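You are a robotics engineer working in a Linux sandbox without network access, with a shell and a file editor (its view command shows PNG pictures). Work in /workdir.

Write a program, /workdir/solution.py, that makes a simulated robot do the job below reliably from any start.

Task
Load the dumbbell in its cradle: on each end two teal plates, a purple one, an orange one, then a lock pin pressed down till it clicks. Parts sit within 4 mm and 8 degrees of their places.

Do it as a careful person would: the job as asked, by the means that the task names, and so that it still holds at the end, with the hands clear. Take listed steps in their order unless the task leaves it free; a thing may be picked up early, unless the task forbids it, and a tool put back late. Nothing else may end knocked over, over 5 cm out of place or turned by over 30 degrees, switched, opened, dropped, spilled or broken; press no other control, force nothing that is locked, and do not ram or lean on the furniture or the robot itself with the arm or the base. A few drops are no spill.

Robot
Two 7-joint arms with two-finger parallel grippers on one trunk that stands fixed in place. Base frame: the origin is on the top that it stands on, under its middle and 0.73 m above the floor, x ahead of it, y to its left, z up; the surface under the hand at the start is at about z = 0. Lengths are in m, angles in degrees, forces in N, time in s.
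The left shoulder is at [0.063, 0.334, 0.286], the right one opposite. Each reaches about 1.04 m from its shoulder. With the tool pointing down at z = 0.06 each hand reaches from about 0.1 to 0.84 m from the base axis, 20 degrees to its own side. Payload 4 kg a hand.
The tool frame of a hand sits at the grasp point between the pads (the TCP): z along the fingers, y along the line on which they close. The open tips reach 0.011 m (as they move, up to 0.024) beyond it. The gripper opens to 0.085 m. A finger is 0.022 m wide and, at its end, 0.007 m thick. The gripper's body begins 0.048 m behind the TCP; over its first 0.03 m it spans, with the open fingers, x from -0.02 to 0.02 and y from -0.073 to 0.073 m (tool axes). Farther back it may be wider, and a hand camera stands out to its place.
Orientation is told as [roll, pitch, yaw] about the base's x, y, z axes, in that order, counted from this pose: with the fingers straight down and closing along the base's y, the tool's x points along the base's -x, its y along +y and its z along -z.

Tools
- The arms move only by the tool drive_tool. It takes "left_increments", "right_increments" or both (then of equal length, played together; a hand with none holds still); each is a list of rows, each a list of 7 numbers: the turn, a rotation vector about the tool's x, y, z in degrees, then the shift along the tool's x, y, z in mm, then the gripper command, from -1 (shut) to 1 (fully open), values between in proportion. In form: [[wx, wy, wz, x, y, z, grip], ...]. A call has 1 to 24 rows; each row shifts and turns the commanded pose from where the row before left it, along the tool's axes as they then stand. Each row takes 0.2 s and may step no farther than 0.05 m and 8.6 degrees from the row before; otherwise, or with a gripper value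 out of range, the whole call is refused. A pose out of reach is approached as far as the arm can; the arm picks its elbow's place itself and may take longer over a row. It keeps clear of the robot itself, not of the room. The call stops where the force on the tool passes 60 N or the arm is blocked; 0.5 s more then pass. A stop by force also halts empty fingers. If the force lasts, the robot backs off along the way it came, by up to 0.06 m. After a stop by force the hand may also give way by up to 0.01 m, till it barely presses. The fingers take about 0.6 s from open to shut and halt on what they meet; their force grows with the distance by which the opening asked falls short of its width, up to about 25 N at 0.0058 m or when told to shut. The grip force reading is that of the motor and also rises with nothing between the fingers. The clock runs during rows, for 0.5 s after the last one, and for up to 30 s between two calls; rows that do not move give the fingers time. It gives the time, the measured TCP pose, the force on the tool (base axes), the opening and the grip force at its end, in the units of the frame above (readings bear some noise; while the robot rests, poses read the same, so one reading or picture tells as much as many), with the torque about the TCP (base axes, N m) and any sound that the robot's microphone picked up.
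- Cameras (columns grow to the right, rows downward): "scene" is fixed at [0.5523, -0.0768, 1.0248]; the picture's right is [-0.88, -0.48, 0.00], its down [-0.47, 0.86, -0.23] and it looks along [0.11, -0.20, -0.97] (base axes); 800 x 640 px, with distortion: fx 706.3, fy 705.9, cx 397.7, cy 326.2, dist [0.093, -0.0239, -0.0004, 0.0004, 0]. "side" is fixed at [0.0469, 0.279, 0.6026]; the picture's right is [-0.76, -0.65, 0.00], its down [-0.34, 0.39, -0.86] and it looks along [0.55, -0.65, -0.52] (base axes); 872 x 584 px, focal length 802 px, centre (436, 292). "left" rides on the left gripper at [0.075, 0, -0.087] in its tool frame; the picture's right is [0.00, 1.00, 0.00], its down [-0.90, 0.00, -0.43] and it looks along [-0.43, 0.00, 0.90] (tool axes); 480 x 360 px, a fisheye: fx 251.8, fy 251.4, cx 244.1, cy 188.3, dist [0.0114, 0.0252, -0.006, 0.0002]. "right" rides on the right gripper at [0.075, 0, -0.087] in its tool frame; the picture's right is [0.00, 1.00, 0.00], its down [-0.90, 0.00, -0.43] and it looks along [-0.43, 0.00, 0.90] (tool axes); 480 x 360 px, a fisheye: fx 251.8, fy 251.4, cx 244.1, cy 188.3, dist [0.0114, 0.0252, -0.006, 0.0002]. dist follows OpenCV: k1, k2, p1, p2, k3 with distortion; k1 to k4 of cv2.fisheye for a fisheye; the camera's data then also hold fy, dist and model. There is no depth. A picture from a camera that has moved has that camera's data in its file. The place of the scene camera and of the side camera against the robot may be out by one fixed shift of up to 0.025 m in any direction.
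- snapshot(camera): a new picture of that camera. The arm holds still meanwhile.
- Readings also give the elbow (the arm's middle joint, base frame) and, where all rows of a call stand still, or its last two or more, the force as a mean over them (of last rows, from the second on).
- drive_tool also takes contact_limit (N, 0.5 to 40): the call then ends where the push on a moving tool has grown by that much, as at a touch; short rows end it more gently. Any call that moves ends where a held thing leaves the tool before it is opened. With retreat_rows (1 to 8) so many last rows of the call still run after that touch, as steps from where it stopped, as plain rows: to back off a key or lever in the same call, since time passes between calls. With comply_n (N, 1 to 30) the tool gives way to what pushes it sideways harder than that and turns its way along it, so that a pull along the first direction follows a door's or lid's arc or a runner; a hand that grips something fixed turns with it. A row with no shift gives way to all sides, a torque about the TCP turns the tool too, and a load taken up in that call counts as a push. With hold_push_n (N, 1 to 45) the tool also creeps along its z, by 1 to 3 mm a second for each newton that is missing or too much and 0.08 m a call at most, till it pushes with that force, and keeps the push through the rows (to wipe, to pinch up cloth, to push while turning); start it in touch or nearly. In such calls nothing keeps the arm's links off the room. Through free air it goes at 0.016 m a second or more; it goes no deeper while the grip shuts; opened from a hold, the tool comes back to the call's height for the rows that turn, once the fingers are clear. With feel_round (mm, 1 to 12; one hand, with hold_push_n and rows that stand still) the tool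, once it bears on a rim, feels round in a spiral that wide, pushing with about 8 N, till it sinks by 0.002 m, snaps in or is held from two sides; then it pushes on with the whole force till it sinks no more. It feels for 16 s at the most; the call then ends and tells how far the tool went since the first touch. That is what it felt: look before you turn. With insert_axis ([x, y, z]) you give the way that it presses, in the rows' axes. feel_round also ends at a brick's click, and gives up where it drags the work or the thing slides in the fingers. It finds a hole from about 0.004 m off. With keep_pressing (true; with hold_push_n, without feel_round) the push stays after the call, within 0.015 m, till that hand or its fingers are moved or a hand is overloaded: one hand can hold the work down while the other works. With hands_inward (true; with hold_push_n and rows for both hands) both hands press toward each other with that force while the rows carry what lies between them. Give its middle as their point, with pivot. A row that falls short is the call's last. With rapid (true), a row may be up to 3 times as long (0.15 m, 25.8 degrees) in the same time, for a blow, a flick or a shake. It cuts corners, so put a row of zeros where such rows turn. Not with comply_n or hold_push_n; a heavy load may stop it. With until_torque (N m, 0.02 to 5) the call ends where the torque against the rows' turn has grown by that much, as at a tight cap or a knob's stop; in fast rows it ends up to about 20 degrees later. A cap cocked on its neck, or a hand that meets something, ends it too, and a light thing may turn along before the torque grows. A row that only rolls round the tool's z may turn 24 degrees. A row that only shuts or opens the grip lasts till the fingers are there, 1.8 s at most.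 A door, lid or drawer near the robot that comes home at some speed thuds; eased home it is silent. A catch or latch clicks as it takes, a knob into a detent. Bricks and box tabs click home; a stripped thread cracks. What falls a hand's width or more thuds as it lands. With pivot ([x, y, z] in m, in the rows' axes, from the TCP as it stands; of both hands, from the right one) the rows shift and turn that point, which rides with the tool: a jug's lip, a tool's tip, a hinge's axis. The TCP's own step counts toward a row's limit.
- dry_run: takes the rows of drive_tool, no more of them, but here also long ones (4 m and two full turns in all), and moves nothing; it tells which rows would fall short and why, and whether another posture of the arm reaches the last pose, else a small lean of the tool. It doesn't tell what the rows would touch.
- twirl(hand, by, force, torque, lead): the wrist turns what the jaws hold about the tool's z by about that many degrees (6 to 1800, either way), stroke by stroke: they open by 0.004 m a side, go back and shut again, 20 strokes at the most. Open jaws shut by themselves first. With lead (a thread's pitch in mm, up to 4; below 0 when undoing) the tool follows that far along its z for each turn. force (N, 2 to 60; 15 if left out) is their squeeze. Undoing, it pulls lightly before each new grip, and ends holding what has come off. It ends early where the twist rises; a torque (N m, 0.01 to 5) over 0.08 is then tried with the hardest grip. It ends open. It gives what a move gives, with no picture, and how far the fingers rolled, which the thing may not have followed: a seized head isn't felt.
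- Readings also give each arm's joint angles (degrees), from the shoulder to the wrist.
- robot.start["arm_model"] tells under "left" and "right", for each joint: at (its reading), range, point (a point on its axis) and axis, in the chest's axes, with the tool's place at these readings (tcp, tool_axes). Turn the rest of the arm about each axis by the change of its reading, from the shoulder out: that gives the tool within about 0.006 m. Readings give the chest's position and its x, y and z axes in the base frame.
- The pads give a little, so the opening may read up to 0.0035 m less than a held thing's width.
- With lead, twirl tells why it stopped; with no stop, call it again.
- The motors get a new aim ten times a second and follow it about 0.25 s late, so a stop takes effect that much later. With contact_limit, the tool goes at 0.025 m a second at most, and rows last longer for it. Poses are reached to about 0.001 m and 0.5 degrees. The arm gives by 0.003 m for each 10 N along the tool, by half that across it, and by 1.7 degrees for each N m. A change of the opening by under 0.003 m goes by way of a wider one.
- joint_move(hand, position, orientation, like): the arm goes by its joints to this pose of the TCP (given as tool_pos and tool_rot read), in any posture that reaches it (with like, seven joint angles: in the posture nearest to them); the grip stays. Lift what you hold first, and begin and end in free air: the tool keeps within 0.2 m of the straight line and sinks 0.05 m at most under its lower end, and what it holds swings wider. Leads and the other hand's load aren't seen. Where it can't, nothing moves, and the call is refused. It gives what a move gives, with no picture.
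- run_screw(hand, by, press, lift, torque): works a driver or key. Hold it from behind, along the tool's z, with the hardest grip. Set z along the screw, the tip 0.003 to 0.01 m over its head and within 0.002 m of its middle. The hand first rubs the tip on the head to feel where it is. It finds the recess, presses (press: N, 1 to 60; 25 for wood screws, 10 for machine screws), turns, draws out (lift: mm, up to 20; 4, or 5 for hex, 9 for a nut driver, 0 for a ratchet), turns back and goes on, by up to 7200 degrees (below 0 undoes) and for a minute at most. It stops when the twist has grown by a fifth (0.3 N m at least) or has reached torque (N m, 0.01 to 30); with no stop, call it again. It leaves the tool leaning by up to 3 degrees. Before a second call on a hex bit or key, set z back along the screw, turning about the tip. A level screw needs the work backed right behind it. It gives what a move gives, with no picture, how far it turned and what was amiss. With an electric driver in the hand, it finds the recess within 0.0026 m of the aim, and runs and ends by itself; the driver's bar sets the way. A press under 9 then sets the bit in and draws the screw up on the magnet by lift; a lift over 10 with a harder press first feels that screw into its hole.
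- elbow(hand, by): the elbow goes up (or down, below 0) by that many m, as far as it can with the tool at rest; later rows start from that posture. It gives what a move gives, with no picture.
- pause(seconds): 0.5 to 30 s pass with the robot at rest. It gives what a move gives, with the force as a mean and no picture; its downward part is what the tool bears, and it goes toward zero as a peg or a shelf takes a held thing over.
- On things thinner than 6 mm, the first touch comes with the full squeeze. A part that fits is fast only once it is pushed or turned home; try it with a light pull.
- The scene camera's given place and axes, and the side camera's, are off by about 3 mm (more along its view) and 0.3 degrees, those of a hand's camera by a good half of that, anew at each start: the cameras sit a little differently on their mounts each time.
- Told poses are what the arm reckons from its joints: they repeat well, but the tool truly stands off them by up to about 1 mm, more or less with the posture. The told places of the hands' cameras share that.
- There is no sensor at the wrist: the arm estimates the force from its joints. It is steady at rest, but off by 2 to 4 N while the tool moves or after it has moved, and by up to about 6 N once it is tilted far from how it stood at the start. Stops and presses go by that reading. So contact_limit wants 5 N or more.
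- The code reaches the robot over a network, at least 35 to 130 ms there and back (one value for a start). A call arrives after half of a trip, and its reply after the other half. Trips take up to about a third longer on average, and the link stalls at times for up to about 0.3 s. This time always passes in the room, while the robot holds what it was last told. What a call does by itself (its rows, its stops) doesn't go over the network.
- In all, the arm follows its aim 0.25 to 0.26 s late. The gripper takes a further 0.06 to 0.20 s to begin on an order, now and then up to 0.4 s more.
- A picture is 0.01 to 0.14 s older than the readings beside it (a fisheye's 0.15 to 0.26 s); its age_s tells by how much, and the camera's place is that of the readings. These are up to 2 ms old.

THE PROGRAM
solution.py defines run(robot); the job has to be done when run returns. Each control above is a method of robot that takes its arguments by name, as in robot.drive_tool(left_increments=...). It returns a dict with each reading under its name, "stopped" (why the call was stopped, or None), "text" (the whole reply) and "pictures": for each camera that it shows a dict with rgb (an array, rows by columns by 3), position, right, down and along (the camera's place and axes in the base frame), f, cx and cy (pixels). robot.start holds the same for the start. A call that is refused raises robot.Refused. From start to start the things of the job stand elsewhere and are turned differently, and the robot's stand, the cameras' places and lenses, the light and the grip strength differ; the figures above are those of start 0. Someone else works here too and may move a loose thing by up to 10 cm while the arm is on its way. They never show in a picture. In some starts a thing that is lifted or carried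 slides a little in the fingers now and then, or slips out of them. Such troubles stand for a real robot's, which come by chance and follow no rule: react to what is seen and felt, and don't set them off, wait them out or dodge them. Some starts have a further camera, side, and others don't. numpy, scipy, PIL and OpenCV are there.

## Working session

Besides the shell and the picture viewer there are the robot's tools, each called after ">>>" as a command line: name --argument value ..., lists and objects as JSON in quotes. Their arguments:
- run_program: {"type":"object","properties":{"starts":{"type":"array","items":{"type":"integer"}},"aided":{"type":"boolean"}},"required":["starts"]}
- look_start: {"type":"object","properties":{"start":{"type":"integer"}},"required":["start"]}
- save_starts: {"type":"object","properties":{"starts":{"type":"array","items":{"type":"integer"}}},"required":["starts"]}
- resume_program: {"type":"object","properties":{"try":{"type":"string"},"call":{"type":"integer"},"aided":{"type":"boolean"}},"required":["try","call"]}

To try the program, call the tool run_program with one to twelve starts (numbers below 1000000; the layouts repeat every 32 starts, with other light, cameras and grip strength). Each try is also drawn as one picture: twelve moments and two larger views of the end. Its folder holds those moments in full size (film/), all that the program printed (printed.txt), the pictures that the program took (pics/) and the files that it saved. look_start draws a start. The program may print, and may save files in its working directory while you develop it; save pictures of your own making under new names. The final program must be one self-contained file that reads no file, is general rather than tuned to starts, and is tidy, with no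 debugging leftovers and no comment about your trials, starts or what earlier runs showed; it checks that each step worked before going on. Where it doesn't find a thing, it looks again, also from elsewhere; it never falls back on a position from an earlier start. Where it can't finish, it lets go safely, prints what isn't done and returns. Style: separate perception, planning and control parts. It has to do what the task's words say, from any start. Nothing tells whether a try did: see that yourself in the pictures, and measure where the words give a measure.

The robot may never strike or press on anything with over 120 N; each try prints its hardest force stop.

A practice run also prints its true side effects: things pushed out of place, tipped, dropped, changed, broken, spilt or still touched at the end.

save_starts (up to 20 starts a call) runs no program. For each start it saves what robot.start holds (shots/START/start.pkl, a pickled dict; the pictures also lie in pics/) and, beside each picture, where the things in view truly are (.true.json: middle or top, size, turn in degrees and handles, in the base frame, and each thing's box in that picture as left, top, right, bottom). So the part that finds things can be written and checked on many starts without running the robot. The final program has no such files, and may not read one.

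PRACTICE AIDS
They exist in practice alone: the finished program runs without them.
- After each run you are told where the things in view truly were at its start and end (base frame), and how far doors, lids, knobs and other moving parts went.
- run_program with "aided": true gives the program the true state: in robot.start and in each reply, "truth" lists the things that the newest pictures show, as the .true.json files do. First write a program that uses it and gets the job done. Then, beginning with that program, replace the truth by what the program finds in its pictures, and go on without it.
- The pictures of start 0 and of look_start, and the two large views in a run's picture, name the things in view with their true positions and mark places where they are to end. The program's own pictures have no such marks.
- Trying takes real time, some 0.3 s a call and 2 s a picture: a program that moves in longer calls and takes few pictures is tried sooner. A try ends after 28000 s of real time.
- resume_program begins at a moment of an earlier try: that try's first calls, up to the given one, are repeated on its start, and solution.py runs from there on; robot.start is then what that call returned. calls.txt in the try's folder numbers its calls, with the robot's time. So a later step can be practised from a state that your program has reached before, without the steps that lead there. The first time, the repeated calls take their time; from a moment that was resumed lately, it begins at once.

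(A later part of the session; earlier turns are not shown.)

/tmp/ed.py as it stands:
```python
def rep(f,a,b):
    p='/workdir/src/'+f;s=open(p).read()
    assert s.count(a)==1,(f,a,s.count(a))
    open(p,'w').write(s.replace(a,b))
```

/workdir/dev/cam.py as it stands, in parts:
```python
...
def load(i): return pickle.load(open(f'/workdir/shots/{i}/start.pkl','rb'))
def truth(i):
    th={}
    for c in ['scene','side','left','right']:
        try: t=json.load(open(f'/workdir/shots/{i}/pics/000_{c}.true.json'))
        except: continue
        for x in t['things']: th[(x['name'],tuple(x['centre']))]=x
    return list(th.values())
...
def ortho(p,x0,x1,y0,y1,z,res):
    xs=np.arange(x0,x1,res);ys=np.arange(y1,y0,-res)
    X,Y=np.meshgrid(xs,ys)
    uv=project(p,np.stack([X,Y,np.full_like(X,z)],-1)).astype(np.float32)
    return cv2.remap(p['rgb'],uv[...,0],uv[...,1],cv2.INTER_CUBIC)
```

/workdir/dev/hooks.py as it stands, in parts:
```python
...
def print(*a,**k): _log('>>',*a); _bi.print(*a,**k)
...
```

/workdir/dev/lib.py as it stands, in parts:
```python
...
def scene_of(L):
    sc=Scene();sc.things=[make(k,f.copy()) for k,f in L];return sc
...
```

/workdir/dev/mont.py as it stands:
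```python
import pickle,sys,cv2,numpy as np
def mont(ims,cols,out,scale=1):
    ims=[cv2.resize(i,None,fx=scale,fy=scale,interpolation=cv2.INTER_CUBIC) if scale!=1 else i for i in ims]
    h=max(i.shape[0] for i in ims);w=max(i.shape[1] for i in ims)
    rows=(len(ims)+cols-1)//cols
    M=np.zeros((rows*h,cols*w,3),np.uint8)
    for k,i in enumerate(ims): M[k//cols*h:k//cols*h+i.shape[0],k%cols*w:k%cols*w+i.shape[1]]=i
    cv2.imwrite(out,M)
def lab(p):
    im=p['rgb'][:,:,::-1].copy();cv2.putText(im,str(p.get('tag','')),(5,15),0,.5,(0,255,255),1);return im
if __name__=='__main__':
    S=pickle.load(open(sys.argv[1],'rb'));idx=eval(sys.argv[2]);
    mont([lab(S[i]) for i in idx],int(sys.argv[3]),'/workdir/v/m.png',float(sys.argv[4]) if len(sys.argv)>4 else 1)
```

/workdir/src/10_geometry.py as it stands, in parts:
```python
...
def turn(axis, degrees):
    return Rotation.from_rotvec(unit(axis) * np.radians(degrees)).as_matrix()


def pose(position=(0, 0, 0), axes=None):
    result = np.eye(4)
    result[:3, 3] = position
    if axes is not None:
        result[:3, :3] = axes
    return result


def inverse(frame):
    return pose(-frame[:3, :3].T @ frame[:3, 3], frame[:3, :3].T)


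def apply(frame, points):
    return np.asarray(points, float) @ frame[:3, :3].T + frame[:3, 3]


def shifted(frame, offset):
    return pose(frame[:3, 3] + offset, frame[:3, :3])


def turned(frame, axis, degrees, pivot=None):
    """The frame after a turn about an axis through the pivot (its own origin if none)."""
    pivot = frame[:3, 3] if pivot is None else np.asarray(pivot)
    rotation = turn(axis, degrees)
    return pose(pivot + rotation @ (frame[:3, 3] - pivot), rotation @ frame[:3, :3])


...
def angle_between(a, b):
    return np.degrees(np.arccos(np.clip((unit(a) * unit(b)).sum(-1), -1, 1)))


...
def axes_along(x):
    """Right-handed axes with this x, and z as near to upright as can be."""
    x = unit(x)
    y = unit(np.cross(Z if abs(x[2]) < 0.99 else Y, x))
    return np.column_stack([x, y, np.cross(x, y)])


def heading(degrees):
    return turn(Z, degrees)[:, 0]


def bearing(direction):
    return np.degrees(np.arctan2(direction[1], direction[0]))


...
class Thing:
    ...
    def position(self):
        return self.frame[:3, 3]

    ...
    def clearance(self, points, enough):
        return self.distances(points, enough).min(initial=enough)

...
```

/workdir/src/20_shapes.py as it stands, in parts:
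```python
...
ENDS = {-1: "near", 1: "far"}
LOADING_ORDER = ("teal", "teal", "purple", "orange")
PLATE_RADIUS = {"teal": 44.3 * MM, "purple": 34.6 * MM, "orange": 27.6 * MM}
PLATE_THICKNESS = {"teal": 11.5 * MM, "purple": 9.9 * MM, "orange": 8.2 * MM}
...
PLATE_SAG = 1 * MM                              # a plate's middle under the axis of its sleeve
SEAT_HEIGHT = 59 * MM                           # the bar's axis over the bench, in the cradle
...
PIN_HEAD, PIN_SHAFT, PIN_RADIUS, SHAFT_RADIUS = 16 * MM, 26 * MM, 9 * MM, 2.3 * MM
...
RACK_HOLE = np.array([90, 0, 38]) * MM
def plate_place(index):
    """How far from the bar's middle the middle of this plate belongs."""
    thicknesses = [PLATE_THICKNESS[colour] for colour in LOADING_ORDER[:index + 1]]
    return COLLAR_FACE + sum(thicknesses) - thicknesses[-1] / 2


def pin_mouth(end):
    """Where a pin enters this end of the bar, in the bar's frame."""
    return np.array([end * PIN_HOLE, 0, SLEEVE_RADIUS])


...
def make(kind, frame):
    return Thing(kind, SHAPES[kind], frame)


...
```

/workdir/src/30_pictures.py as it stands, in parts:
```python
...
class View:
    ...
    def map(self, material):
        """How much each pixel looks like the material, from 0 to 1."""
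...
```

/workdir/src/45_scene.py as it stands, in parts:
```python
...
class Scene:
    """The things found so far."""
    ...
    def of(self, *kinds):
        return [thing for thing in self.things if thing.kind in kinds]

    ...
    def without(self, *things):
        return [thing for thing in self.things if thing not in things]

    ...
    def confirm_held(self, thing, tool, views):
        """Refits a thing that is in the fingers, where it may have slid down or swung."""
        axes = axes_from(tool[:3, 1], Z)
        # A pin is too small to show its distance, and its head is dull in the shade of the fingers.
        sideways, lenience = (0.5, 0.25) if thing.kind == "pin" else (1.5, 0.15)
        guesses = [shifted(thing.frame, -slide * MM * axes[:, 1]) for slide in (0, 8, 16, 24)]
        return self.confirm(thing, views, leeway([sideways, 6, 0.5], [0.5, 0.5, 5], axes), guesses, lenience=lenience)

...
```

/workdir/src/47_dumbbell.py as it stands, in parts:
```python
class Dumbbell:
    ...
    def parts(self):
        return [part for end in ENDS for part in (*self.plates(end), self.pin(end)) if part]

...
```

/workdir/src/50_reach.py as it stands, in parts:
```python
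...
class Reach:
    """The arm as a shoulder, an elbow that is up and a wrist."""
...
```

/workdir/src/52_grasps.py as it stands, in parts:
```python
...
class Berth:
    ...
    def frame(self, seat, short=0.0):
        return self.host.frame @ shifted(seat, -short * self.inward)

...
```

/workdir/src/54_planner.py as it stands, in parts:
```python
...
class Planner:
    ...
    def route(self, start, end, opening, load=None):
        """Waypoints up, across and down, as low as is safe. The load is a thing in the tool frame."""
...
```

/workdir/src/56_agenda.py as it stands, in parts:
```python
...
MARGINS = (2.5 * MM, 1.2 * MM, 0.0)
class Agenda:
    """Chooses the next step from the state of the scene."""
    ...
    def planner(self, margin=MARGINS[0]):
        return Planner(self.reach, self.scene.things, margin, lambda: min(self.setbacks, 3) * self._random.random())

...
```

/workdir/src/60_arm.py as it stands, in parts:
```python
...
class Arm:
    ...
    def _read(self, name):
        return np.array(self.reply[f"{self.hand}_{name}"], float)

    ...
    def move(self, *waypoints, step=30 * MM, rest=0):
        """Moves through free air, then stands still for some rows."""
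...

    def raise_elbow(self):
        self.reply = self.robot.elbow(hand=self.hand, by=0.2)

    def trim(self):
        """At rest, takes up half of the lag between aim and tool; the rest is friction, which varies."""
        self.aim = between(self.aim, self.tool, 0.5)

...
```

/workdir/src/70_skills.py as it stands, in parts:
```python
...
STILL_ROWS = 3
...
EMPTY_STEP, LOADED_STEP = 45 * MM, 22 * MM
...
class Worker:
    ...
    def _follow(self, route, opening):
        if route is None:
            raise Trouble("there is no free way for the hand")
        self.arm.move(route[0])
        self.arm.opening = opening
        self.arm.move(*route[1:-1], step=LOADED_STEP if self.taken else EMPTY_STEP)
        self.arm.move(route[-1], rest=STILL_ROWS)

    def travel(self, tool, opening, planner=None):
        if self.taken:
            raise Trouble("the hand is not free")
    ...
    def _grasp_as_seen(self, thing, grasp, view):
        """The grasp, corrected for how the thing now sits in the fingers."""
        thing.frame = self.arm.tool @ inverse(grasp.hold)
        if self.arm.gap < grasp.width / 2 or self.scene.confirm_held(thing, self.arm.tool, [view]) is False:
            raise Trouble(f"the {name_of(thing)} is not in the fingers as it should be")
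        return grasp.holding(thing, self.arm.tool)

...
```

```bash
cd /workdir && cat dev/t_q.py dev/lib.py dev/t_stuck.py dev/t_drop.py dev/lg.sh; for r in 8 18 29; do echo == $r; grep -n "STEP\|>>" runs/017_start$r/log.txt | cut -c1-170; done
```

```text
exec(open('/workdir/dev/lib.py').read())
import re
def fk(st,q):
    m=st['arm_model']['right'];chest=pose(st['chest position'],np.array(st['chest axes']).T)
    T=np.eye(4);P=[]
    for p,a,at,qq in zip(m['point'],m['axis'],m['at'],q):
        P.append(apply(chest@T,p));T=T@turned(np.eye(4),a,qq-at,np.array(p))
    return np.array(P)
def swivel(st,r,q):
    P=fk(st,q);u=unit(P[5]-r.shoulder);up=unit(Z-u[2]*u);e=P[3]-r.shoulder
    return np.degrees(np.arctan2(e@np.cross(u,up),e@up)),P[3]
for f in sorted(glob.glob('/workdir/runs/%s*/log.txt'%sys.argv[1])):
    out=[];q=None;s=int(f.split('start')[1].split('/')[0]);st=load(s%32);r=Reach(st,'right');mx=0
    for l in open(f):
        m=re.search(r' q \[(.*?)\]',l)
        if m and not l.startswith('  [1] '): q=[int(x) for x in m.group(1).split(',')]
        if l.startswith('STEP Transfer') or l.startswith('SURVEY') or 'elbow' in l: out.append('%s%.0f'%('e'*('elbow' in l),swivel(st,r,q)[0]))
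        if 'fell short' in l: out.append('!%.0f%s'%(swivel(st,r,q)[0],(swivel(st,r,q)[1]*1e3).round()))
    print(f.split('/')[-2],' '.join(out))
import sys,glob,pickle,json,os
sys.path.insert(0,'/workdir/dev')
for f in sorted(glob.glob('/workdir/src/*.py')):
    exec(compile(open(f).read(),f,'exec'))
from mont import mont
from cam import load,truth
def tool_of(st,h='right'):
    return pose(st[h+'_tool_pos'],Rotation.from_euler('xyz',st[h+'_tool_rot'],degrees=True).as_matrix()@np.diag([-1.,1,-1]))
def shots(run): return pickle.load(open(glob.glob(f'/workdir/runs/{run}*/shots.pkl')[0],'rb'))
def img(v,s=1):
    im=np.clip(v.rgb[:,:,::-1]*190,0,255).astype(np.uint8)
    return cv2.resize(im,None,fx=s,fy=s,interpolation=cv2.INTER_CUBIC) if s!=1 else im.copy()
def dots(im,px,s,col,r=1):
    for p in px:
        if np.all(np.abs(p)<1e4): cv2.circle(im,tuple(np.round(((p+.5)*s-.5)*16).astype(int).tolist()),int(r*16),col,-1,cv2.LINE_AA,4)
def wire(im,v,t,s,col=(0,255,0),hide=True):
    for so in t.shape.solids:
        if len(so.normals)<14: P=so._along_edges(slice(None),1.5*MM)[0]
        else: P=so.outline(apply(inverse(t.frame),v.eye),1.5*MM)[0]
        P=apply(t.frame,P)
        if hide and len(P): P=P[v.sees(P,[t])]
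        dots(im,v.project(P),s,col,.7)
    for sp in t.shape.spots:
        dots(im,v.project(apply(t.frame,sp.outline(apply(inverse(t.frame),v.eye),MM)[0])),s,(0,255,255),.7)
def orthov(v,frame,x0,x1,y0,y1,res=.2,grid=10):
    xs=np.arange(x0,x1,res);ys=np.arange(y1,y0,-res);A,B=np.meshgrid(xs,ys)
    px=v.project(apply(frame,np.stack([A,B,0*A],-1)*MM)).astype(np.float32)
    im=cv2.remap(img(v),px,None,cv2.INTER_CUBIC)
    im=(255*(im/255.)**.7).astype(np.uint8)
    o=im.copy()
    for g in np.arange(np.ceil(x0/grid)*grid,x1,grid):
        c=int(round((g-x0)/res));o[:,min(c,o.shape[1]-1)]=(0,255,0)
    for g in np.arange(np.ceil(y0/grid)*grid,y1,grid):
        r=int(round((y1-g)/res));o[min(r,o.shape[0]-1)]=(0,255,0)
    im=cv2.addWeighted(im,.7,o,.3,0)
    for g in np.arange(np.ceil(x0/grid)*grid,x1,grid): cv2.putText(im,'%d'%g,(int((g-x0)/res)-8,10),0,.35,(0,255,255))
    for g in np.arange(np.ceil(y0/grid)*grid,y1,grid): cv2.putText(im,'%d'%g,(0,int((y1-g)/res)+3),0,.35,(0,255,255))
    return im
def run_shots(name): return pickle.load(open(f'/workdir/runs/{name}/shots.pkl','rb'))
def hand_views(S,cam=None):
    cam=cam or Camera()
    return [View(p,cam,[Thing('gripper',gripper_shape(round(p['state']['right_finger_gap']*1e3)),tool_of(p['state']))]) for p in S if p['cam']=='right']
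KINDS={'large weight plate':'teal','medium weight plate':'purple','small weight plate':'orange','dumbbell bar':'bar','lock pin':'pin','bar rest':'rest','plate rack':'rack'}
def centre_of(t):
    return t.position+{'pin':.013*t.axis,'rest':.0185*Z,'rack':.019*Z}.get(t.kind,0)
def err_to(t,T):
    c=[x for x in T if KINDS.get(x['name'])==t.kind]
    if not c: return np.full(3,np.nan),None
    x=min(c,key=lambda x:np.linalg.norm(centre_of(t)-x['centre']));return (centre_of(t)-x['centre'])*1e3,x
def notes(name): return pickle.load(open(f'/workdir/runs/{name}/notes.pkl','rb'))
def view_of(p,corr=None):
    cam=Camera()
    if corr is not None: cam.correction=corr.copy()
    return View(p,cam,[Thing('gripper',gripper_shape(round(p['state']['right_finger_gap']*1e3)),tool_of(p['state']))])
def scene_of(L):
    sc=Scene();sc.things=[make(k,f.copy()) for k,f in L];return sc
def show(v,things,others,s=2,reach=4,im=None):
    im=img(v,s) if im is None else im
    for t in things:
        o=Outline(t,v,others,reach)
        dots(im,o.pixels,s,(0,255,0),.9);dots(im,o.pixels[~o.found],s,(0,0,255),1.1);dots(im,o.targets[o.found],s,(255,0,255),.7)
    return im
# t_stuck.py RUN : the scene after the last survey; which loose things can be gripped; next step
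exec(open('/workdir/dev/lib.py').read())
import time
def stuck(run):
    N=notes(run);n=[n for n in N if n[0]=='survey'][-1];sc=scene_of(n[2]);s=int(run.split('start')[1])
    D=Dumbbell(sc);sc.clicked=[D.pin(e) for e in ENDS if D.pin(e) and D.pin_rise(e)<.002]
    return sc,Agenda(Reach(load(s%32),'right'),sc)
if __name__=='__main__':
    sc,ag=stuck(sys.argv[1]);D=Dumbbell(sc);c=sc.one('cradle')
    for t in sc.things:
        if t not in D.parts():
            txt=''
            if t.kind in ('pin',*PLATE_RADIUS) and not sc.rack_of(t):
                for m in MARGINS:
                    P=ag.planner(m);G=P.grasps(t);txt+=' %d/%d'%(sum(P.can_grip(t,g) for g in G),len(G))
            print(t.kind,(t.position*1e3).round(),'rel',((t.position-c.position)*1e3).round(),t.axis.round(2),txt)
    if len(sys.argv)>2:
        t0=time.time();st=ag.next_step();print(st and (type(st).__name__,st[0].kind,st[2].berth.host.kind if isinstance(st,Transfer) else ''),time.time()-t0)
# offline: plans for dropped plates. t_drop.py
exec(open('/workdir/dev/lib.py').read())
import time
R=pickle.load(open('/workdir/v/truth_scenes.pkl','rb'))
def desc(r,t): 
    l,y=r._lean_and_yaw(t);return 'y%.0f l%.0f'%(y,lean_of(t))
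def one(a):
    s,index,end,rel,axis=a
    sc=Scene();sc.things=[make(k,f) for k,f in R[s][0]];c=sc.one('cradle');bar=sc.one('bar');bar.frame=shifted(c.frame,SEAT_HEIGHT*Z)
    free=sc.of(*PLATE_RADIUS)
    def take(k,e):
        p=min([p for p in free if p.kind==k],key=lambda p:-e*p.position[0]);free.remove(p);return p
    for i in range(index+1):
        for e in ENDS:
            if i<index or e<end: take(LOADING_ORDER[i],e).frame=bar.frame@pose([e*plate_place(i),0,-PLATE_SAG])
    p=take(LOADING_ORDER[index],end);k=p.kind
    p.frame=pose(c.position+np.r_[rel[:2],rel[2]]*MM+(PLATE_THICKNESS[k]/2 if axis[2]>.9 else PLATE_RADIUS[k])*Z,axes_along(np.array(axis,float)))
    reach=Reach(load(s),'right');ag=Agenda(reach,sc);out=[]
    for n in range(3):
        t0=time.time();st=ag.next_step();dt=time.time()-t0
        if not isinstance(st,Transfer): out.append('%s [%.0fs]'%(type(st).__name__,dt));break
        q=st.placement;f=q.berth.frame(q.seat,q.short)
        out.append('%s%s>%s(%s|%s sh%.0f c%.1f w%.0f)[%.0fs]'%(st.thing.kind,'*'*(st.thing is p),q.berth.host.kind,desc(reach,st.thing.frame@st.grasp.stance),desc(reach,f@st.grasp.hold),q.short*1e3,st.grasp.cost,st.grasp.width*1e3,dt))
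        st.thing.frame=f
        if q.berth.host.kind=='bar' and st.thing is p: break
    print(a,' '.join(out),flush=True)
J=[(22,i,e,(e*170,60,0),(0,0,1)) for i in (1,2,3) for e in (-1,1)]+[(22,1,e,(e*160,-50,0),(0,0,1)) for e in (-1,1)]+[(22,1,e,(e*140,-70,0),(1,0,0)) for e in (-1,1)]
if __name__=='__main__':
    from multiprocessing import Pool
    with Pool(2) as P: P.map(one,J,1)
#!/bin/bash
# compact log: lg.sh RUN [from] [to]
grep -v "^  \[[0-9]*\] shot" /workdir/runs/$1/log.txt | awk '!/^  \[[0-9]+\] drive/ || /stopped|lick|ound|hold_push/' | sed -E "s/q \[[^]]*\]//; s/the commanded pose now lies.*got//; s/the force on the tool changed by as much as was asked/CONTACT/; s/\(right hand\)//; s/    confirm/ c/; s/, /,/g" | cut -c1-${W:-200} | sed -n "${2:-1},${3:-9999}p"
== 8
29:STEP Transfer pin [530.5, -362.0, 34.6] -> rack y255 l2|y225 l0 short 8 cost 0.0 cpu 17
54:STEP Transfer bar [639.2, -306.3, 32.1] -> cradle y180 l0|y180 l1 short 0 cost 0.0 cpu 18
66:>> Setback: the right arm was stopped: stopped in row 2 (right hand): the held thing left the tool; the commanded pose is now the measured one.
106:STEP Transfer bar [639.5, -309.0, 32.0] -> cradle y174 l5|y180 l6 short 0 cost 0.0 cpu 26
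138:STEP Transfer teal [527.8, -194.0, 54.5] -> bar y270 l0|y270 l0 short 19 cost 0.0 cpu 27
164:STEP Stroke teal [562.4, -415.9, 58.0]  cpu 28
176:STEP Transfer teal [717.7, -219.9, 54.3] -> bar y267 l10|y270 l11 short 21 cost 0.0 cpu 28
203:STEP Stroke teal [720.8, -416.1, 58.0]  cpu 29
215:STEP Transfer teal [437.6, -195.8, 54.5] -> bar y270 l0|y270 l0 short 21 cost 0.0 cpu 29
242:STEP Stroke teal [546.4, -415.8, 58.0]  cpu 30
254:STEP Haul rack [762.7, -225.1, -0.0]  cpu 31
269:STEP Transfer teal [809.0, -215.2, 54.1] -> bar y265 l21|y270 l11 short 24 cost 2.5 cpu 32
296:STEP Stroke teal [734.9, -415.9, 58.0]  cpu 32
308:STEP Transfer purple [483.3, -195.6, 44.8] -> bar y269 l20|y270 l0 short 21 cost 0.0 cpu 33
335:STEP Stroke purple [537.1, -415.8, 58.0]  cpu 33
347:STEP Transfer purple [719.4, -206.6, 44.4] -> bar y264 l0|y270 l11 short 25 cost 0.0 cpu 34
357:>> Setback: the right arm was stopped: stopped in row 6 (right hand): the held thing left the tool; the commanded pose is now the measured one.
394:STEP Transfer purple [718.1, -205.4, 44.5] -> bar y85 l20|y270 l11 short 24 cost 0.0 cpu 36
416:>> Setback: the purple plate slipped out of the fingers.
522:>> Not done: the near end lacks plates (orange); the near end is not locked; the far end lacks plates (purple, orange); the far end is not locked; a rack is not back 
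523:>> real 1473 s, cpu 276 s
== 18
34:STEP Transfer bar [531.2, -395.0, 28.8] -> bench y277 l4|y180 l1 short 0 cost 6.0 cpu 16
65:STEP Transfer bar [341.1, -398.8, 21.3] -> cradle y182 l20|y180 l9 short 0 cost 0.5 cpu 18
78:>> Setback: the right arm was stopped: stopped in row 1 (right hand): the held thing left the tool; the commanded pose is now the measured one.
130:STEP Transfer bar [340.9, -381.4, 21.3] -> cradle y180 l5|y180 l17 short 0 cost 0.0 cpu 25
147:>> Setback: the right arm fell short by 8 mm and 1 degrees.
198:STEP Transfer bar [540.3, -415.5, 62.9] -> cradle y180 l0|y180 l21 short 0 cost 0.0 cpu 31
229:STEP Transfer teal [366.8, -253.2, 54.7] -> bar y285 l20|y270 l0 short 19 cost 0.0 cpu 33
255:STEP Stroke teal [462.7, -415.6, 58.0]  cpu 33
267:STEP Transfer teal [682.3, -227.1, 54.8] -> bar y268 l10|y270 l0 short 19 cost 0.0 cpu 34
294:STEP Stroke teal [621.9, -415.4, 58.0]  cpu 34
306:STEP Transfer teal [280.6, -277.4, 54.6] -> bar y106 l40|y270 l0 short 21 cost 0.0 cpu 35
334:STEP Stroke teal [447.2, -415.3, 58.0]  cpu 35
346:STEP Transfer teal [817.2, -234.8, 54.8] -> bar y268 l21|y270 l0 short 21 cost 3.5 cpu 36
373:STEP Stroke teal [635.0, -415.3, 58.0]  cpu 36
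385:STEP Transfer purple [322.9, -264.2, 44.5] -> bar y106 l20|y270 l0 short 21 cost 0.0 cpu 37
412:STEP Stroke purple [437.3, -415.6, 58.0]  cpu 37
424:STEP Transfer purple [728.0, -229.7, 44.7] -> bar y268 l10|y270 l0 short 21 cost 0.0 cpu 38
451:STEP Stroke purple [643.1, -415.4, 58.0]  cpu 38
463:STEP Transfer orange [235.1, -289.0, 37.5] -> bar y106 l40|y270 l0 short 20 cost 0.0 cpu 39
491:STEP Stroke orange [429.0, -415.3, 58.0]  cpu 39
503:STEP Transfer orange [770.5, -234.2, 37.7] -> bar y273 l11|y270 l0 short 21 cost 2.5 cpu 40
509:>> Setback: the orange plate is not where it should be.
545:STEP Transfer orange [772.2, -230.6, 37.6] -> bar y268 l11|y270 l0 short 20 cost 2.5 cpu 42
566:>> Setback: the orange plate slipped out of the fingers.
572:>> Not done: the near end is not locked; the far end lacks plates (orange); the far end is not locked.
573:>> real 1309 s, cpu 43 s
== 29
38:STEP Transfer pin [650.7, -363.5, 34.3] -> rack y255 l3|y225 l0 short 8 cost 0.0 cpu 15
62:STEP Transfer bar [540.2, -305.9, 32.6] -> cradle y180 l0|y180 l0 short 0 cost 0.0 cpu 16
93:STEP Transfer teal [362.2, -213.4, 54.8] -> bar y270 l10|y270 l0 short 19 cost 0.0 cpu 17
119:STEP Stroke teal [461.1, -416.0, 58.0]  cpu 18
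131:STEP Transfer teal [667.0, -213.5, 54.7] -> bar y265 l0|y270 l0 short 19 cost 0.0 cpu 18
158:STEP Stroke teal [622.4, -416.1, 58.0]  cpu 19
170:STEP Transfer teal [272.0, -212.9, 54.8] -> bar y270 l20|y270 l0 short 21 cost 0.0 cpu 19
197:STEP Stroke teal [446.4, -415.9, 58.0]  cpu 20
209:STEP Transfer teal [801.2, -230.1, 54.5] -> bar y264 l21|y270 l0 short 22 cost 2.5 cpu 21
236:STEP Stroke teal [636.7, -416.0, 58.0]  cpu 21
248:STEP Transfer purple [316.2, -213.4, 44.7] -> bar y270 l20|y270 l0 short 21 cost 0.0 cpu 22
275:STEP Stroke purple [439.4, -415.9, 58.0]  cpu 22
287:STEP Transfer purple [711.9, -218.9, 44.6] -> bar y264 l0|y270 l0 short 22 cost 0.0 cpu 23
314:STEP Stroke purple [647.1, -416.1, 58.0]  cpu 23
326:STEP Transfer orange [226.7, -212.8, 37.6] -> bar y270 l30|y270 l0 short 20 cost 0.0 cpu 24
342:>> Setback: the right arm was stopped: stopped in row 3 (right hand): the held thing left the tool; the commanded pose is now the measured one.
378:STEP Transfer orange [407.4, -436.0, 28.7] -> bar y271 l10|y270 l4 short 21 cost 0.0 cpu 27
403:STEP Stroke orange [431.5, -415.8, 58.0]  cpu 28
415:STEP Transfer orange [756.7, -222.6, 37.7] -> bar y264 l10|y270 l0 short 20 cost 0.0 cpu 28
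442:STEP Stroke orange [653.8, -416.2, 58.0]  cpu 29
454:STEP Transfer pin [377.5, -305.6, 34.0] -> bar y225 l8|y180 l7 short 0 cost 0.0 cpu 29
480:STEP Stroke pin [435.8, -415.9, 82.3]  cpu 30
493:STEP Transfer pin [407.4, -213.1, 46.0] -> bar y255 l0|y195 l0 short 2 cost 0.5 cpu 31
507:>> Setback: the right arm was stopped: stopped in row 15 (right hand): the held thing left the tool; the commanded pose is now the measured one.
604:>> Not done: the far end is not locked.
605:>> real 1477 s, cpu 44 s
```

```bash
cd /workdir && sed -n '130,156p' runs/017_start18/log.txt | cut -c1-230; python3 dev/t_q.py 017; python3 -c "import mujoco" 2>&1 | tail -1
```

```text
STEP Transfer bar [340.9, -381.4, 21.3] -> cradle y180 l5|y180 l17 short 0 cost 0.0 cpu 25
  [93] drive 15  t 168.9 [340.1, -389.1, 119.0] [-5.2, 0.8, -179.9] F [1.1, -1.1, 0.7] gap 41.6 0.0 q [-51, 22, -42, 130, 16, 35, -2] 
  [94] drive 4  t 170.2 [339.3, -387.9, 99.0] [-5.2, 0.8, -179.7] F [0.8, -0.5, 0.5] gap 41.6 0.0 q [-48, 24, -39, 131, 20, 31, -5] 
  [95] shot 23 right
    confirm bar True a0.80/227 moved [-0.1, -0.4, -0.1] 0.2deg err [-0.2, -0.8, 0.2] tilt 11
  [96] drive 15 {'contact_limit': 10} t 173.9 [340.5, -383.1, 28.7] [-5.1, 1.1, 179.8] F [-0.7, 0.3, 1.7] gap 41.6 0.2 q [-34, 34, -22, 136, 30, 14, -15] 
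    feel short -0.4
  [97] drive 1  t 174.9 [340.4, -383.0, 28.5] [-4.6, 0.9, 179.8] F [-1.3, 0.2, 0.8] gap 26.5 25.2 q [-32, 34, -22, 136, 30, 14, -16] 
  [98] drive 6  t 176.7 [340.2, -382.7, 59.4] [-4.6, 0.9, 179.8] F [-0.3, -1.0, -3.0] gap 26.5 24.5 q [-40, 30, -32, 134, 29, 22, -15] 
  [99] shot 24 right
    confirm bar True a0.74/143 moved [0.1, -0.9, 1.2] 1.5deg err [-0.6, -1.0, 1.6] tilt 11
  [100] drive 3  t 178.2 [340.2, -382.8, 120.2] [-4.7, 0.9, 179.8] F [0.2, 0.3, -5.3] gap 26.5 25.1 q [-51, 22, -44, 130, 18, 35, -5] 
  [101] drive 12  t 181.3 [539.8, -417.4, 119.7] [-16.7, 1.6, 179.3] F [-0.5, -0.6, -4.8] gap 26.5 24.6 q [-45, 46, -43, 90, 15, 55, 3] 
  [102] drive 4  t 182.6 [539.8, -417.3, 105.1] [-16.7, 1.5, 179.3] F [0.4, -0.1, -4.9] gap 26.5 25.1 q [-45, 47, -42, 91, 16, 53, 3] 
  [103] shot 25 right
    confirm bar True a0.78/136 moved [0.1, -0.7, 0.5] 0.6deg err [0.1, -0.7, 0.9] tilt 2
  [104] drive 4  t 184.3 [541.3, -423.4, 98.9] [-16.0, 0.8, 180.0] F [-0.3, -7.2, 9.3] gap 0.0 13.0 q [-44, 48, -41, 90, 17, 54, 3] 
>> Setback: the right arm fell short by 8 mm and 1 degrees.
  [105] drive 1  t 185.7 [541.4, -423.4, 98.9] [-15.9, 0.8, -180.0] F [-0.2, 0.6, 0.9] gap 8.0 0.0 q [-44, 48, -41, 90, 17, 54, 3] 
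  [106] drive 8  t 187.9 [540.0, -434.3, 151.4] [-16.5, 0.5, 180.0] F [2.1, 0.0, 0.2] gap 8.0 0.0 q [-46, 44, -43, 86, 14, 62, 5] 
  [107] drive 2  t 189.0 [539.5, -434.7, 209.4] [-16.5, 0.6, 180.0] F [1.6, 1.1, 0.2] gap 8.0 0.0 q [-46, 40, -44, 81, 11, 70, 6] 
  [108] drive 17  t 193.0 [316.6, -290.1, 211.4] [0.5, 3.1, 65.1] F [1.4, -0.1, 0.8] gap 84.8 0.0 q [-14, 3, -26, 123, 4, 56, -130] 
  [109] drive 4  t 194.4 [316.6, -290.1, 211.4] [0.5, 3.1, 65.1] F [0.5, 0.2, 0.5] gap 84.8 0.1 q [-14, 3, -26, 123, 4, 56, -130] 
  [110] shot 26 right
  [111] drive 1  t 195.2 [316.7, -288.7, 213.2] [0.5, 3.1, 65.1] F [0.1, 0.1, 0.4] gap 84.8 0.1 q [-13, 3, -26, 123, 4, 56, -130] 
  [112] drive 8  t 197.5 [617.9, -291.5, 212.6] [0.2, 3.3, 65.0] F [-2.7, 0.7, 0.6] gap 84.8 0.0 q [-6, 42, -22, 66, 18, 77, -131] 
  [113] drive 4  t 198.9 [617.5, -291.8, 213.0] [0.1, 3.3, 65.0] F [-2.3, 0.7, 0.0] gap 84.8 0.0 q [-6, 41, -22, 66, 18, 77, -131] 
017_start17 e-6 6 6 14 22 22 20 8 7 7 18 18 11 8 12 1 13 11 11 10 -17 -4 3 13
017_start18 e-13 16 13 12 34 25 !31[ 278. -550.  571.] 34 44 48 28 45 38 43 38 56 52 71 71
017_start21 e-16 75 75 61 69 58 63 69 77 70 78 !63[ 409. -343.  520.] !55[ 373. -345.  567.] !58[ 378. -346.  561.] 81 81 !50[ 348. -343.  593.] !53[ 353. -344.  588.] !54[ 353. -344.  588.]
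017_start24 e-2 12 18 12 20 6 9 1 -1 -3 -4 -7 -13 -11 6 3
017_start25 e-15 13 19 8 20 19 9 2 2 1 -0 0 -3 -7 -8 -19 -9 2
017_start26 e1 19 7 3 12 17 8 13 8 13 6 12 7 25
017_start27 e-13 5 9 7 12 4 7 5 8 8 14 7 13 11 24
017_start28 e-13 1 -10 -5 -18 -20 -22 -24 -19 -23 -18 -22 -16 1
017_start29 e-6 11 22 15 22 8 11 3 3 0 0 13 13 0 -4 0 3 33 47
017_start3 e-10 21 28 29 37 20 28 27 24 16 25 17 40 40 28 18 22
017_start31 e-1 31 24 29 34 34 19 19 29 29
017_start8 e-18 9 9 1 9 9 -23 -6 -12 -11 -14 -10 3 3 2 4 4
```

```bash
cd /workdir && cat dev/cam.py | head -30; export OMP_NUM_THREADS=1 OPENBLAS_NUM_THREADS=1; python3 - <<'E'
exec(open('/workdir/dev/lib.py').read())
T=truth(0)
for x in T: print({k:v for k,v in x.items() if k not in('box',)})
E
```

```text
import numpy as np,cv2,pickle,json
def load(i): return pickle.load(open(f'/workdir/shots/{i}/start.pkl','rb'))
def truth(i):
    th={}
    for c in ['scene','side','left','right']:
        try: t=json.load(open(f'/workdir/shots/{i}/pics/000_{c}.true.json'))
        except: continue
        for x in t['things']: th[(x['name'],tuple(x['centre']))]=x
    return list(th.values())
def project(p,P):
    P=np.asarray(P,float); d=P-np.asarray(p['position'])
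    x=d@np.asarray(p['right']);y=d@np.asarray(p['down']);z=d@np.asarray(p['along'])
    m=p.get('model'); fy=p.get('fy',p['f'])
    if m=='fisheye':
        r=np.hypot(x,y)+1e-12; t=np.arctan2(r,z);k=p['dist']
        td=t*(1+k[0]*t**2+k[1]*t**4+k[2]*t**6+k[3]*t**8)
        a=x/r*td;b=y/r*td
    else:
        a=x/z;b=y/z
        if m=='radial':
            k1,k2,p1,p2,k3=p['dist'];r2=a*a+b*b
            g=1+k1*r2+k2*r2**2+k3*r2**3
            a,b=a*g+2*p1*a*b+p2*(r2+2*a*a),b*g+p1*(r2+2*b*b)+2*p2*a*b
    return np.stack([p['f']*a+p['cx'],fy*b+p['cy']],-1)
def ortho(p,x0,x1,y0,y1,z,res):
    xs=np.arange(x0,x1,res);ys=np.arange(y1,y0,-res)
    X,Y=np.meshgrid(xs,ys)
    uv=project(p,np.stack([X,Y,np.full_like(X,z)],-1)).astype(np.float32)
    return cv2.remap(p['rgb'],uv[...,0],uv[...,1],cv2.INTER_CUBIC)
{'name': 'dumbbell bar', 'centre': [0.557, -0.305, 0.032], 'size': [0.246, 0.04, 0.04], 'yaw': 178.0, 'tilt': 0, 'foot_top_z': [0.012, 0.052]}
{'name': 'large weight plate', 'centre': [0.317, -0.225, 0.054], 'size': [0.088, 0.088, 0.012], 'yaw': -88.0, 'tilt': 90, 'foot_top_z': [0.01, 0.098]}
{'name': 'large weight plate', 'centre': [0.407, -0.222, 0.054], 'size': [0.088, 0.088, 0.012], 'yaw': -88.0, 'tilt': 90, 'foot_top_z': [0.01, 0.098]}
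{'name': 'medium weight plate', 'centre': [0.362, -0.224, 0.044], 'size': [0.069, 0.069, 0.01], 'yaw': -88.0, 'tilt': 90, 'foot_top_z': [0.01, 0.079]}
{'name': 'small weight plate', 'centre': [0.272, -0.227, 0.037], 'size': [0.055, 0.055, 0.008], 'yaw': -88.0, 'tilt': 90, 'foot_top_z': [0.01, 0.065]}
{'name': 'large weight plate', 'centre': [0.69, -0.207, 0.054], 'size': [0.088, 0.088, 0.012], 'yaw': -94.0, 'tilt': 90, 'foot_top_z': [0.01, 0.098]}
{'name': 'large weight plate', 'centre': [0.825, -0.216, 0.054], 'size': [0.088, 0.088, 0.012], 'yaw': -94.0, 'tilt': 90, 'foot_top_z': [0.01, 0.098]}
{'name': 'medium weight plate', 'centre': [0.735, -0.21, 0.044], 'size': [0.069, 0.069, 0.01], 'yaw': -94.0, 'tilt': 90, 'foot_top_z': [0.01, 0.079]}
{'name': 'small weight plate', 'centre': [0.78, -0.213, 0.037], 'size': [0.055, 0.055, 0.008], 'yaw': -94.0, 'tilt': 90, 'foot_top_z': [0.01, 0.065]}
{'name': 'lock pin', 'centre': [0.47, -0.407, 0.021], 'size': [0.018, 0.018, 0.042], 'yaw': -102.0, 'tilt': 91, 'foot_top_z': [0.012, 0.031]}
{'name': 'lock pin', 'centre': [0.621, -0.384, 0.021], 'size': [0.018, 0.018, 0.042], 'yaw': -18.0, 'tilt': 91, 'foot_top_z': [0.012, 0.031]}
{'name': 'dumbbell leaflet', 'centre': [0.463, -0.589, 0.133], 'size': [0.42, 0.193, 0.265], 'yaw': 169.0, 'tilt': 0, 'foot_top_z': [0.0, 0.265]}
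{'name': 'bar rest', 'centre': [0.557, -0.305, 0.019], 'size': [0.11, 0.06, 0.037], 'yaw': 178.0, 'tilt': 0, 'foot_top_z': [0.0, 0.037]}
{'name': 'plate rack', 'centre': [0.362, -0.224, 0.019], 'size': [0.22, 0.06, 0.038], 'yaw': -178.0, 'tilt': 0, 'foot_top_z': [0.0, 0.038]}
```

```bash
cd /workdir && export OMP_NUM_THREADS=1 OPENBLAS_NUM_THREADS=1; python3 - <<'E'
exec(open('/workdir/dev/lib.py').read())
R=pickle.load(open('/workdir/v/truth_scenes.pkl','rb'))
ims=[]
for s in range(32):
    c=[f for k,f in R[s][0] if k=='cradle'][0]
    L=[x for x in truth(s) if 'leaflet' in x['name']][0]
    F=inverse(c)@pose(L['centre'],turn(Z,L['yaw']))
    P=apply(F,[[sx*L['size'][0]/2,sy*L['size'][1]/2,0] for sx in(-1,1) for sy in(-1,1)])
    P=P[np.argsort(-P[:,1])[:2]];P=P[np.argsort(P[:,0])]
    print(s,(P[:,:2]*1e3).round().astype(int).tolist(),end=' | ')
    if s in(0,8,13,21,26,30):
        p=load(s)['pictures']['scene'];from cam import ortho
        ims.append(ortho(p,c[0,3]-.35,c[0,3]+.35,c[1,3]-.3,c[1,3]+.3,0,.0016)[:,:,::-1])
cv2.imwrite('v/a.png',np.vstack([np.hstack(ims[:3]),np.hstack(ims[3:])]))
E
```

```text
0 [[-265, -39], [148, -119]] | 1 [[-331, -198], [89, -198]] | 2 [[-300, -156], [119, -134]] | 3 [[-339, -137], [79, -101]] | 4 [[-327, -198], [88, -133]] | 5 [[-317, -137], [103, -146]] | 6 [[-237, -187], [183, -180]] | 7 [[-278, -168], [136, -96]] | 8 [[-232, -50], [170, -172]] | 9 [[-218, -147], [198, -205]] | 10 [[-245, -120], [172, -170]] | 11 [[-280, -207], [137, -155]] | 12 [[-281, -121], [137, -85]] | 13 [[-232, -79], [187, -108]] | 14 [[-284, -78], [127, -164]] | 15 [[-260, -71], [152, -151]] | 16 [[-308, -117], [112, -102]] | 17 [[-198, -130], [222, -132]] | 18 [[-319, -173], [101, -174]] | 19 [[-267, -55], [152, -84]] | 20 [[-242, -82], [160, -205]] |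 21 [[-326, -131], [94, -117]] | 22 [[-242, -106], [168, -193]] | 23 [[-283, -43], [134, -93]] | 24 [[-338, -159], [79, -115]] | 25 [[-289, -90], [125, -163]] | 26 [[-235, -209], [184, -187]] | 27 [[-293, -155], [121, -82]] | 28 [[-339, -186], [65, -70]] | 29 [[-267, -159], [149, -107]] | 30 [[-282, -105], [138, -119]] | 31 [[-296, -204], [103, -73]] | Traceback (most recent call last):
  File "<stdin>", line 14, in <module>
    return _nx.concatenate(arrs, 1, dtype=dtype, casting=casting)
           ~~~~~~~~~~~~~~~^^^^^^^^^^^^^^^^^^^^^^^^^^^^^^^^^^^^^^^
ValueError: all the input array dimensions except for the concatenation axis must match exactly, but along dimension 0, the array at index 0 has size 375 and the array at index 2 has size 376
```

View /workdir/v/a.png

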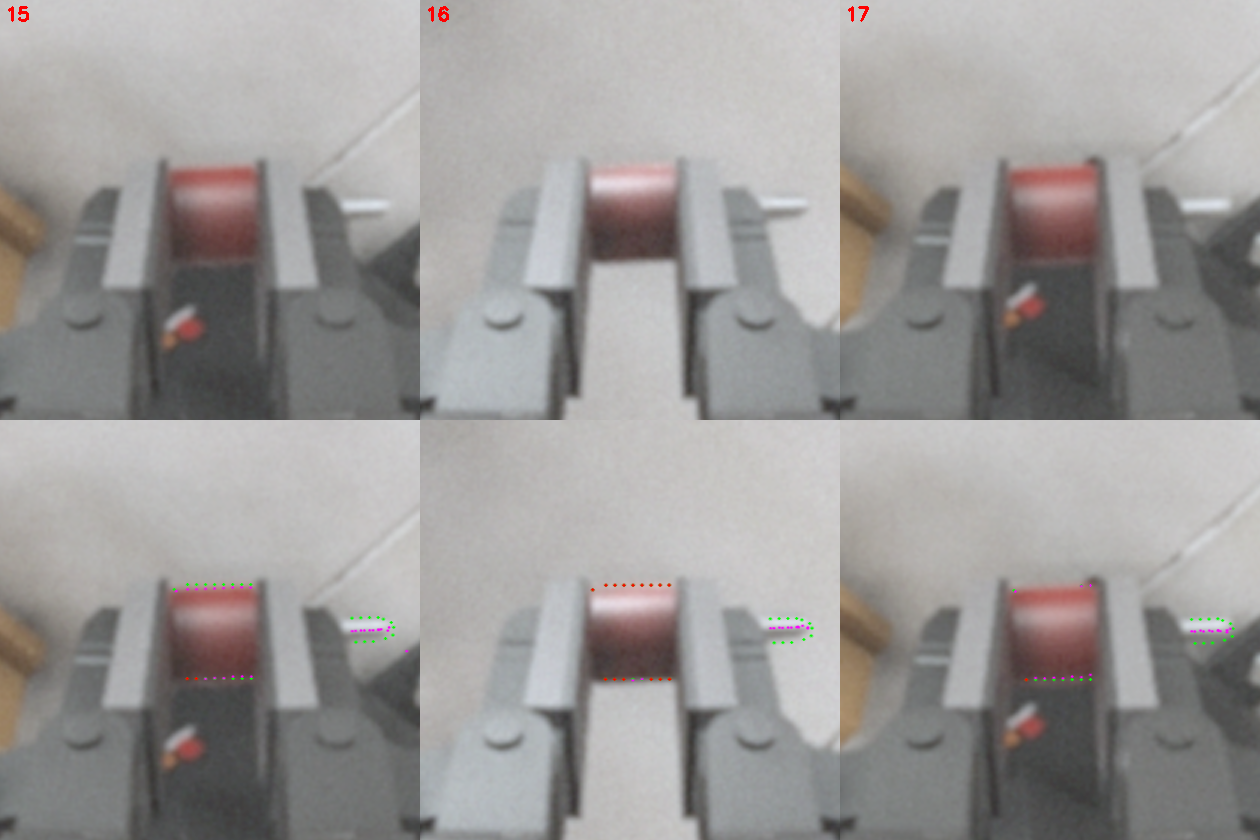

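```bash
cd /workdir && cat dev/ed.py && python3 - <<'E'
exec(open('/workdir/dev/ed.py').read())
rep('60_arm.py','''    def raise_elbow(self):
        self.reply = self.robot.elbow(hand=self.hand, by=0.2)
''','''    def raise_elbow(self):
        """Brings the elbow back up if it has swung aside."""
        span = self.reach.span(self.tool)
        if angle_between(np.cross(span, self._read("elbow") - self.reach.shoulder), np.cross(span, Z)) > 25:
            self.reply = self.robot.elbow(hand=self.hand, by=0.2)
''')
rep('70_skills.py','''        self.arm.move(route[0])
        self.arm.opening = opening
        self.arm.move(*route[1:-1], step=LOADED_STEP if self.taken else EMPTY_STEP)
        self.arm.move(route[-1], rest=STILL_ROWS)
''','''        self.arm.move(route[0])
        self.arm.raise_elbow()
        self.arm.opening = opening
        self.arm.move(*route[1:-1], step=LOADED_STEP if self.taken else EMPTY_STEP)
        self.arm.raise_elbow()
        self.arm.move(route[-1], rest=STILL_ROWS)
''')
rep('70_skills.py','''        """The grasp, corrected for how the thing now sits in the fingers."""
        thing.frame = self.arm.tool @ inverse(grasp.hold)
        if self.arm.gap < grasp.width / 2 or self.scene.confirm_held(thing, self.arm.tool, [view]) is False:
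''','''        """The grasp, corrected for how the thing now sits in the fingers. Glare can hide a pin's small head."""
        thing.frame = self.arm.tool @ inverse(grasp.hold)
        shown = self.scene.confirm_held(thing, self.arm.tool, [view])
        if self.arm.gap < grasp.width / 2 or (shown is False and thing.kind != "pin"):
''')
E
cat > dev/drops.py <<'E'
# offline sampler of dropped parts.  drops.py -> v/drops.pkl
exec(open('/workdir/dev/lib.py').read())
R=pickle.load(open('/workdir/v/truth_scenes.pkl','rb'))
def staged(s,index,end,rng):
    """index 0..3 plates, 4 pins"""
    sc=Scene();sc.things=[make(k,f.copy()) for k,f in R[s][0]];c=sc.one('cradle');bar=sc.one('bar');bar.frame=shifted(c.frame,SEAT_HEIGHT*Z)
    racks=sorted(sc.of('rack'),key=lambda r:r.position[0])
    for p,r in zip(sc.of('pin'),racks): p.frame=pose(apply(r.frame,RACK_HOLE)+PIN_HEAD/2*Z,axes_along(-Z))
    free=sc.of(*PLATE_RADIUS)
    def take(k,e):
        p=min([p for p in free if p.kind==k],key=lambda p:np.linalg.norm(p.position-c.position-[e*.14,0,0]));free.remove(p);return p
    for i in range(min(index+1,4)):
        for e in ENDS:
            if i<index or e<end: take(LOADING_ORDER[i],e).frame=bar.frame@pose([e*plate_place(i),0,-PLATE_SAG])
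    if index<4: return sc,take(LOADING_ORDER[index],end),c.position+[end*.14,0,0]
    pins=sc.of('pin');rng.shuffle(pins)
    if end>0: pins[1].frame=bar.frame@pose(pin_mouth(-1)+PIN_HEAD/2*Z,axes_along(-Z));sc.clicked=[pins[1]]
    return sc,pins[0],c.position+[end*.1055,0,0]
def clear(sc,t):
    P=t.skin;return min([P[:,2].min()]+[o.clearance(P,.01) for o in sc.without(t)])
def under(sc,t,p): return min([p[2]]+[o.clearance(p[None],.01) for o in sc.without(t)])
def sample(rng):
    s=int(rng.integers(32));index=int(rng.choice([0,1,2,3,4,4]));end=int(rng.choice([-1,1]))
    sc,t,goal=staged(s,index,end,rng);a=t.position.copy();u=np.clip(rng.uniform(-.3,1.5),0,1)
    pin=t.kind=='pin'
    for _ in range(200):
        p=a+(goal-a)*u+rng.normal(size=3)*.03
        if p[0]<.2: continue
        if pin: axes=axes_along(heading(rng.uniform(0,360)));low=PIN_RADIUS;mode='lying'
        else:
            mode=rng.choice(['up','flat','lean'],p=[.45,.3,.25]);yaw=rng.normal()*25 if mode=='up' else rng.normal()*50+180*rng.integers(2)
            axes=axes_along(Z) if mode=='flat' else turn(Z,yaw);low=PLATE_THICKNESS[t.kind]/2 if mode=='flat' else PLATE_RADIUS[t.kind]
        for h in (0,.004,.010,.012,.019):
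            t.frame=pose([p[0],p[1],h+low+.0002],axes)
            if clear(sc,t)>0 and under(sc,t,np.array([p[0],p[1],h]))<.0008: break
        else: continue
        if mode in('lying','up') and rng.random()<.5:
            d=np.cross(Z,t.axis)*rng.choice([-1,1])
            for k in range(int(rng.uniform(10,40))):
                f=t.frame;t.frame=shifted(f,.002*d)
                if clear(sc,t)<0 or under(sc,t,t.position-(low+.0002)*Z)>.0008: t.frame=f;break
        if mode=='lean':
            pivot=t.position-low*Z+PLATE_THICKNESS[t.kind]/2*t.axis;ax=np.cross(Z,t.axis);f0=t.frame
            for k in range(2,88,2):
                f=t.frame;t.frame=shifted(turned(f0,ax,k,pivot),.001*Z)
                if clear(sc,t)<0: t.frame=f;break
            if k<10 or k>84: continue
            mode='lean%d'%k
        return dict(s=s,index=index,end=end,mode=str(mode),things=[(x.kind,x.frame) for x in sc.things],which=sc.things.index(t))
if __name__=='__main__':
    rng=np.random.default_rng(1);D=[]
    while len(D)<300:
        d=sample(rng)
        if d: D.append(d)
    pickle.dump(D,open('/workdir/v/drops.pkl','wb'))
    import collections;print(collections.Counter((d['things'][d['which']][0],d['mode'][:4]) for d in D))
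E
cat > dev/t_grip.py <<'E'
# which sampled drops can be gripped at all.  t_grip.py [filter]
exec(open('/workdir/dev/lib.py').read())
import collections,time
D=pickle.load(open('/workdir/v/drops.pkl','rb'))
def one(i):
    d=D[i];sc=scene_of(d['things']);t=sc.things[d['which']];ag=Agenda(Reach(load(d['s']),'right'),sc);t0=time.time()
    for m in MARGINS:
        P=ag.planner(m)
        if any(P.can_grip(t,g) for g in P.grasps(t)): return i,m*1e3,time.time()-t0
    return i,-1,time.time()-t0
if __name__=='__main__':
    from multiprocessing import Pool
    I=[i for i,d in enumerate(D) if len(sys.argv)<2 or sys.argv[1] in d['mode']]
    with Pool(2) as P: O=P.map(one,I,1)
    C=collections.defaultdict(collections.Counter)
    for i,m,dt in O:
        d=D[i];k,f=d['things'][d['which']];C[k,d['mode'][:4]][m]+=1
        c=[g for kk,g in d['things'] if kk=='cradle'][0]
        if m<0: print(i,k,d['mode'],((f-c)[:3,3]*1e3).round().astype(int).tolist(),'%.0f'%bearing(f[:3,0]),end=' | ')
    print()
    for k in sorted(C): print(k,dict(C[k]))
    print('time',sum(o[2] for o in O))
E
export OMP_NUM_THREADS=1 OPENBLAS_NUM_THREADS=1; time python3 dev/drops.py && time python3 dev/t_grip.py
```

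```text
def rep(f,a,b):
    p='/workdir/src/'+f;s=open(p).read()
    assert s.count(a)==1,(f,a,s.count(a))
    open(p,'w').write(s.replace(a,b))
Counter({('pin', 'lyin'): 111, ('teal', 'up'): 61, ('purple', 'up'): 35, ('orange', 'up'): 31, ('teal', 'flat'): 18, ('teal', 'lean'): 15, ('purple', 'flat'): 14, ('orange', 'flat'): 12, ('purple', 'lean'): 3})
1 pin lying [-20, 52, 21] 22 | 23 pin lying [-12, -53, 21] -38 | 45 teal lean46 [239, 154, 37] 115 | 71 pin lying [109, -6, 13] -89 | 81 pin lying [2, 26, 21] 11 | 82 teal lean44 [-209, 111, 38] 138 | 86 pin lying [100, -11, 21] 78 | 98 pin lying [-100, -31, 21] 172 | 100 orange up [96, 33, 40] 36 | 115 pin lying [-97, -2, 21] -159 | 125 pin lying [99, 36, 21] 63 | 128 pin lying [88, 27, 21] -37 | 137 pin lying [-91, 41, 21] 165 | 139 pin lying [77, -49, 21] 163 | 153 pin lying [-98, 18, 21] 93 | 158 pin lying [130, 3, 9] 66 | 177 pin lying [-109, -29, 9] 105 | 180 pin lying [112, 40, 9] -63 | 192 teal lean36 [132, -41, 41] 157 | 208 pin lying [46, 41, 21] 167 | 213 teal lean40 [138, 192, 59] 19 | 216 pin lying [-77, -39, 21] -167 | 235 pin lying [-112, -28, 9] 176 | 238 pin lying [-88, -54, 21] -175 | 241 pin lying [114, -7, 13] 34 | 243 teal up [282, 204, 64] 16 | 274 teal flat [-157, 50, 6] 0 | 278 pin lying [-98, -53, 21] 5 | 280 pin lying [64, -41, 21] -123 | 295 teal flat [-141, 69, 6] 0 | 
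('orange', 'flat') {2.5: 12}
('orange', 'up') {2.5: 30, -1: 1}
('pin', 'lyin') {-1: 22, 2.5: 71, 1.2: 12, 0.0: 6}
('purple', 'flat') {2.5: 14}
('purple', 'lean') {2.5: 2, 0.0: 1}
('purple', 'up') {2.5: 35}
('teal', 'flat') {1.2: 15, 0.0: 1, -1: 2}
('teal', 'lean') {2.5: 7, 1.2: 4, -1: 4}
('teal', 'up') {2.5: 60, -1: 1}
time 61.40855169296265
real	0m5.937s
user	0m5.673s
sys	0m0.083s

real	0m31.600s
user	1m0.146s
sys	0m0.560s
```

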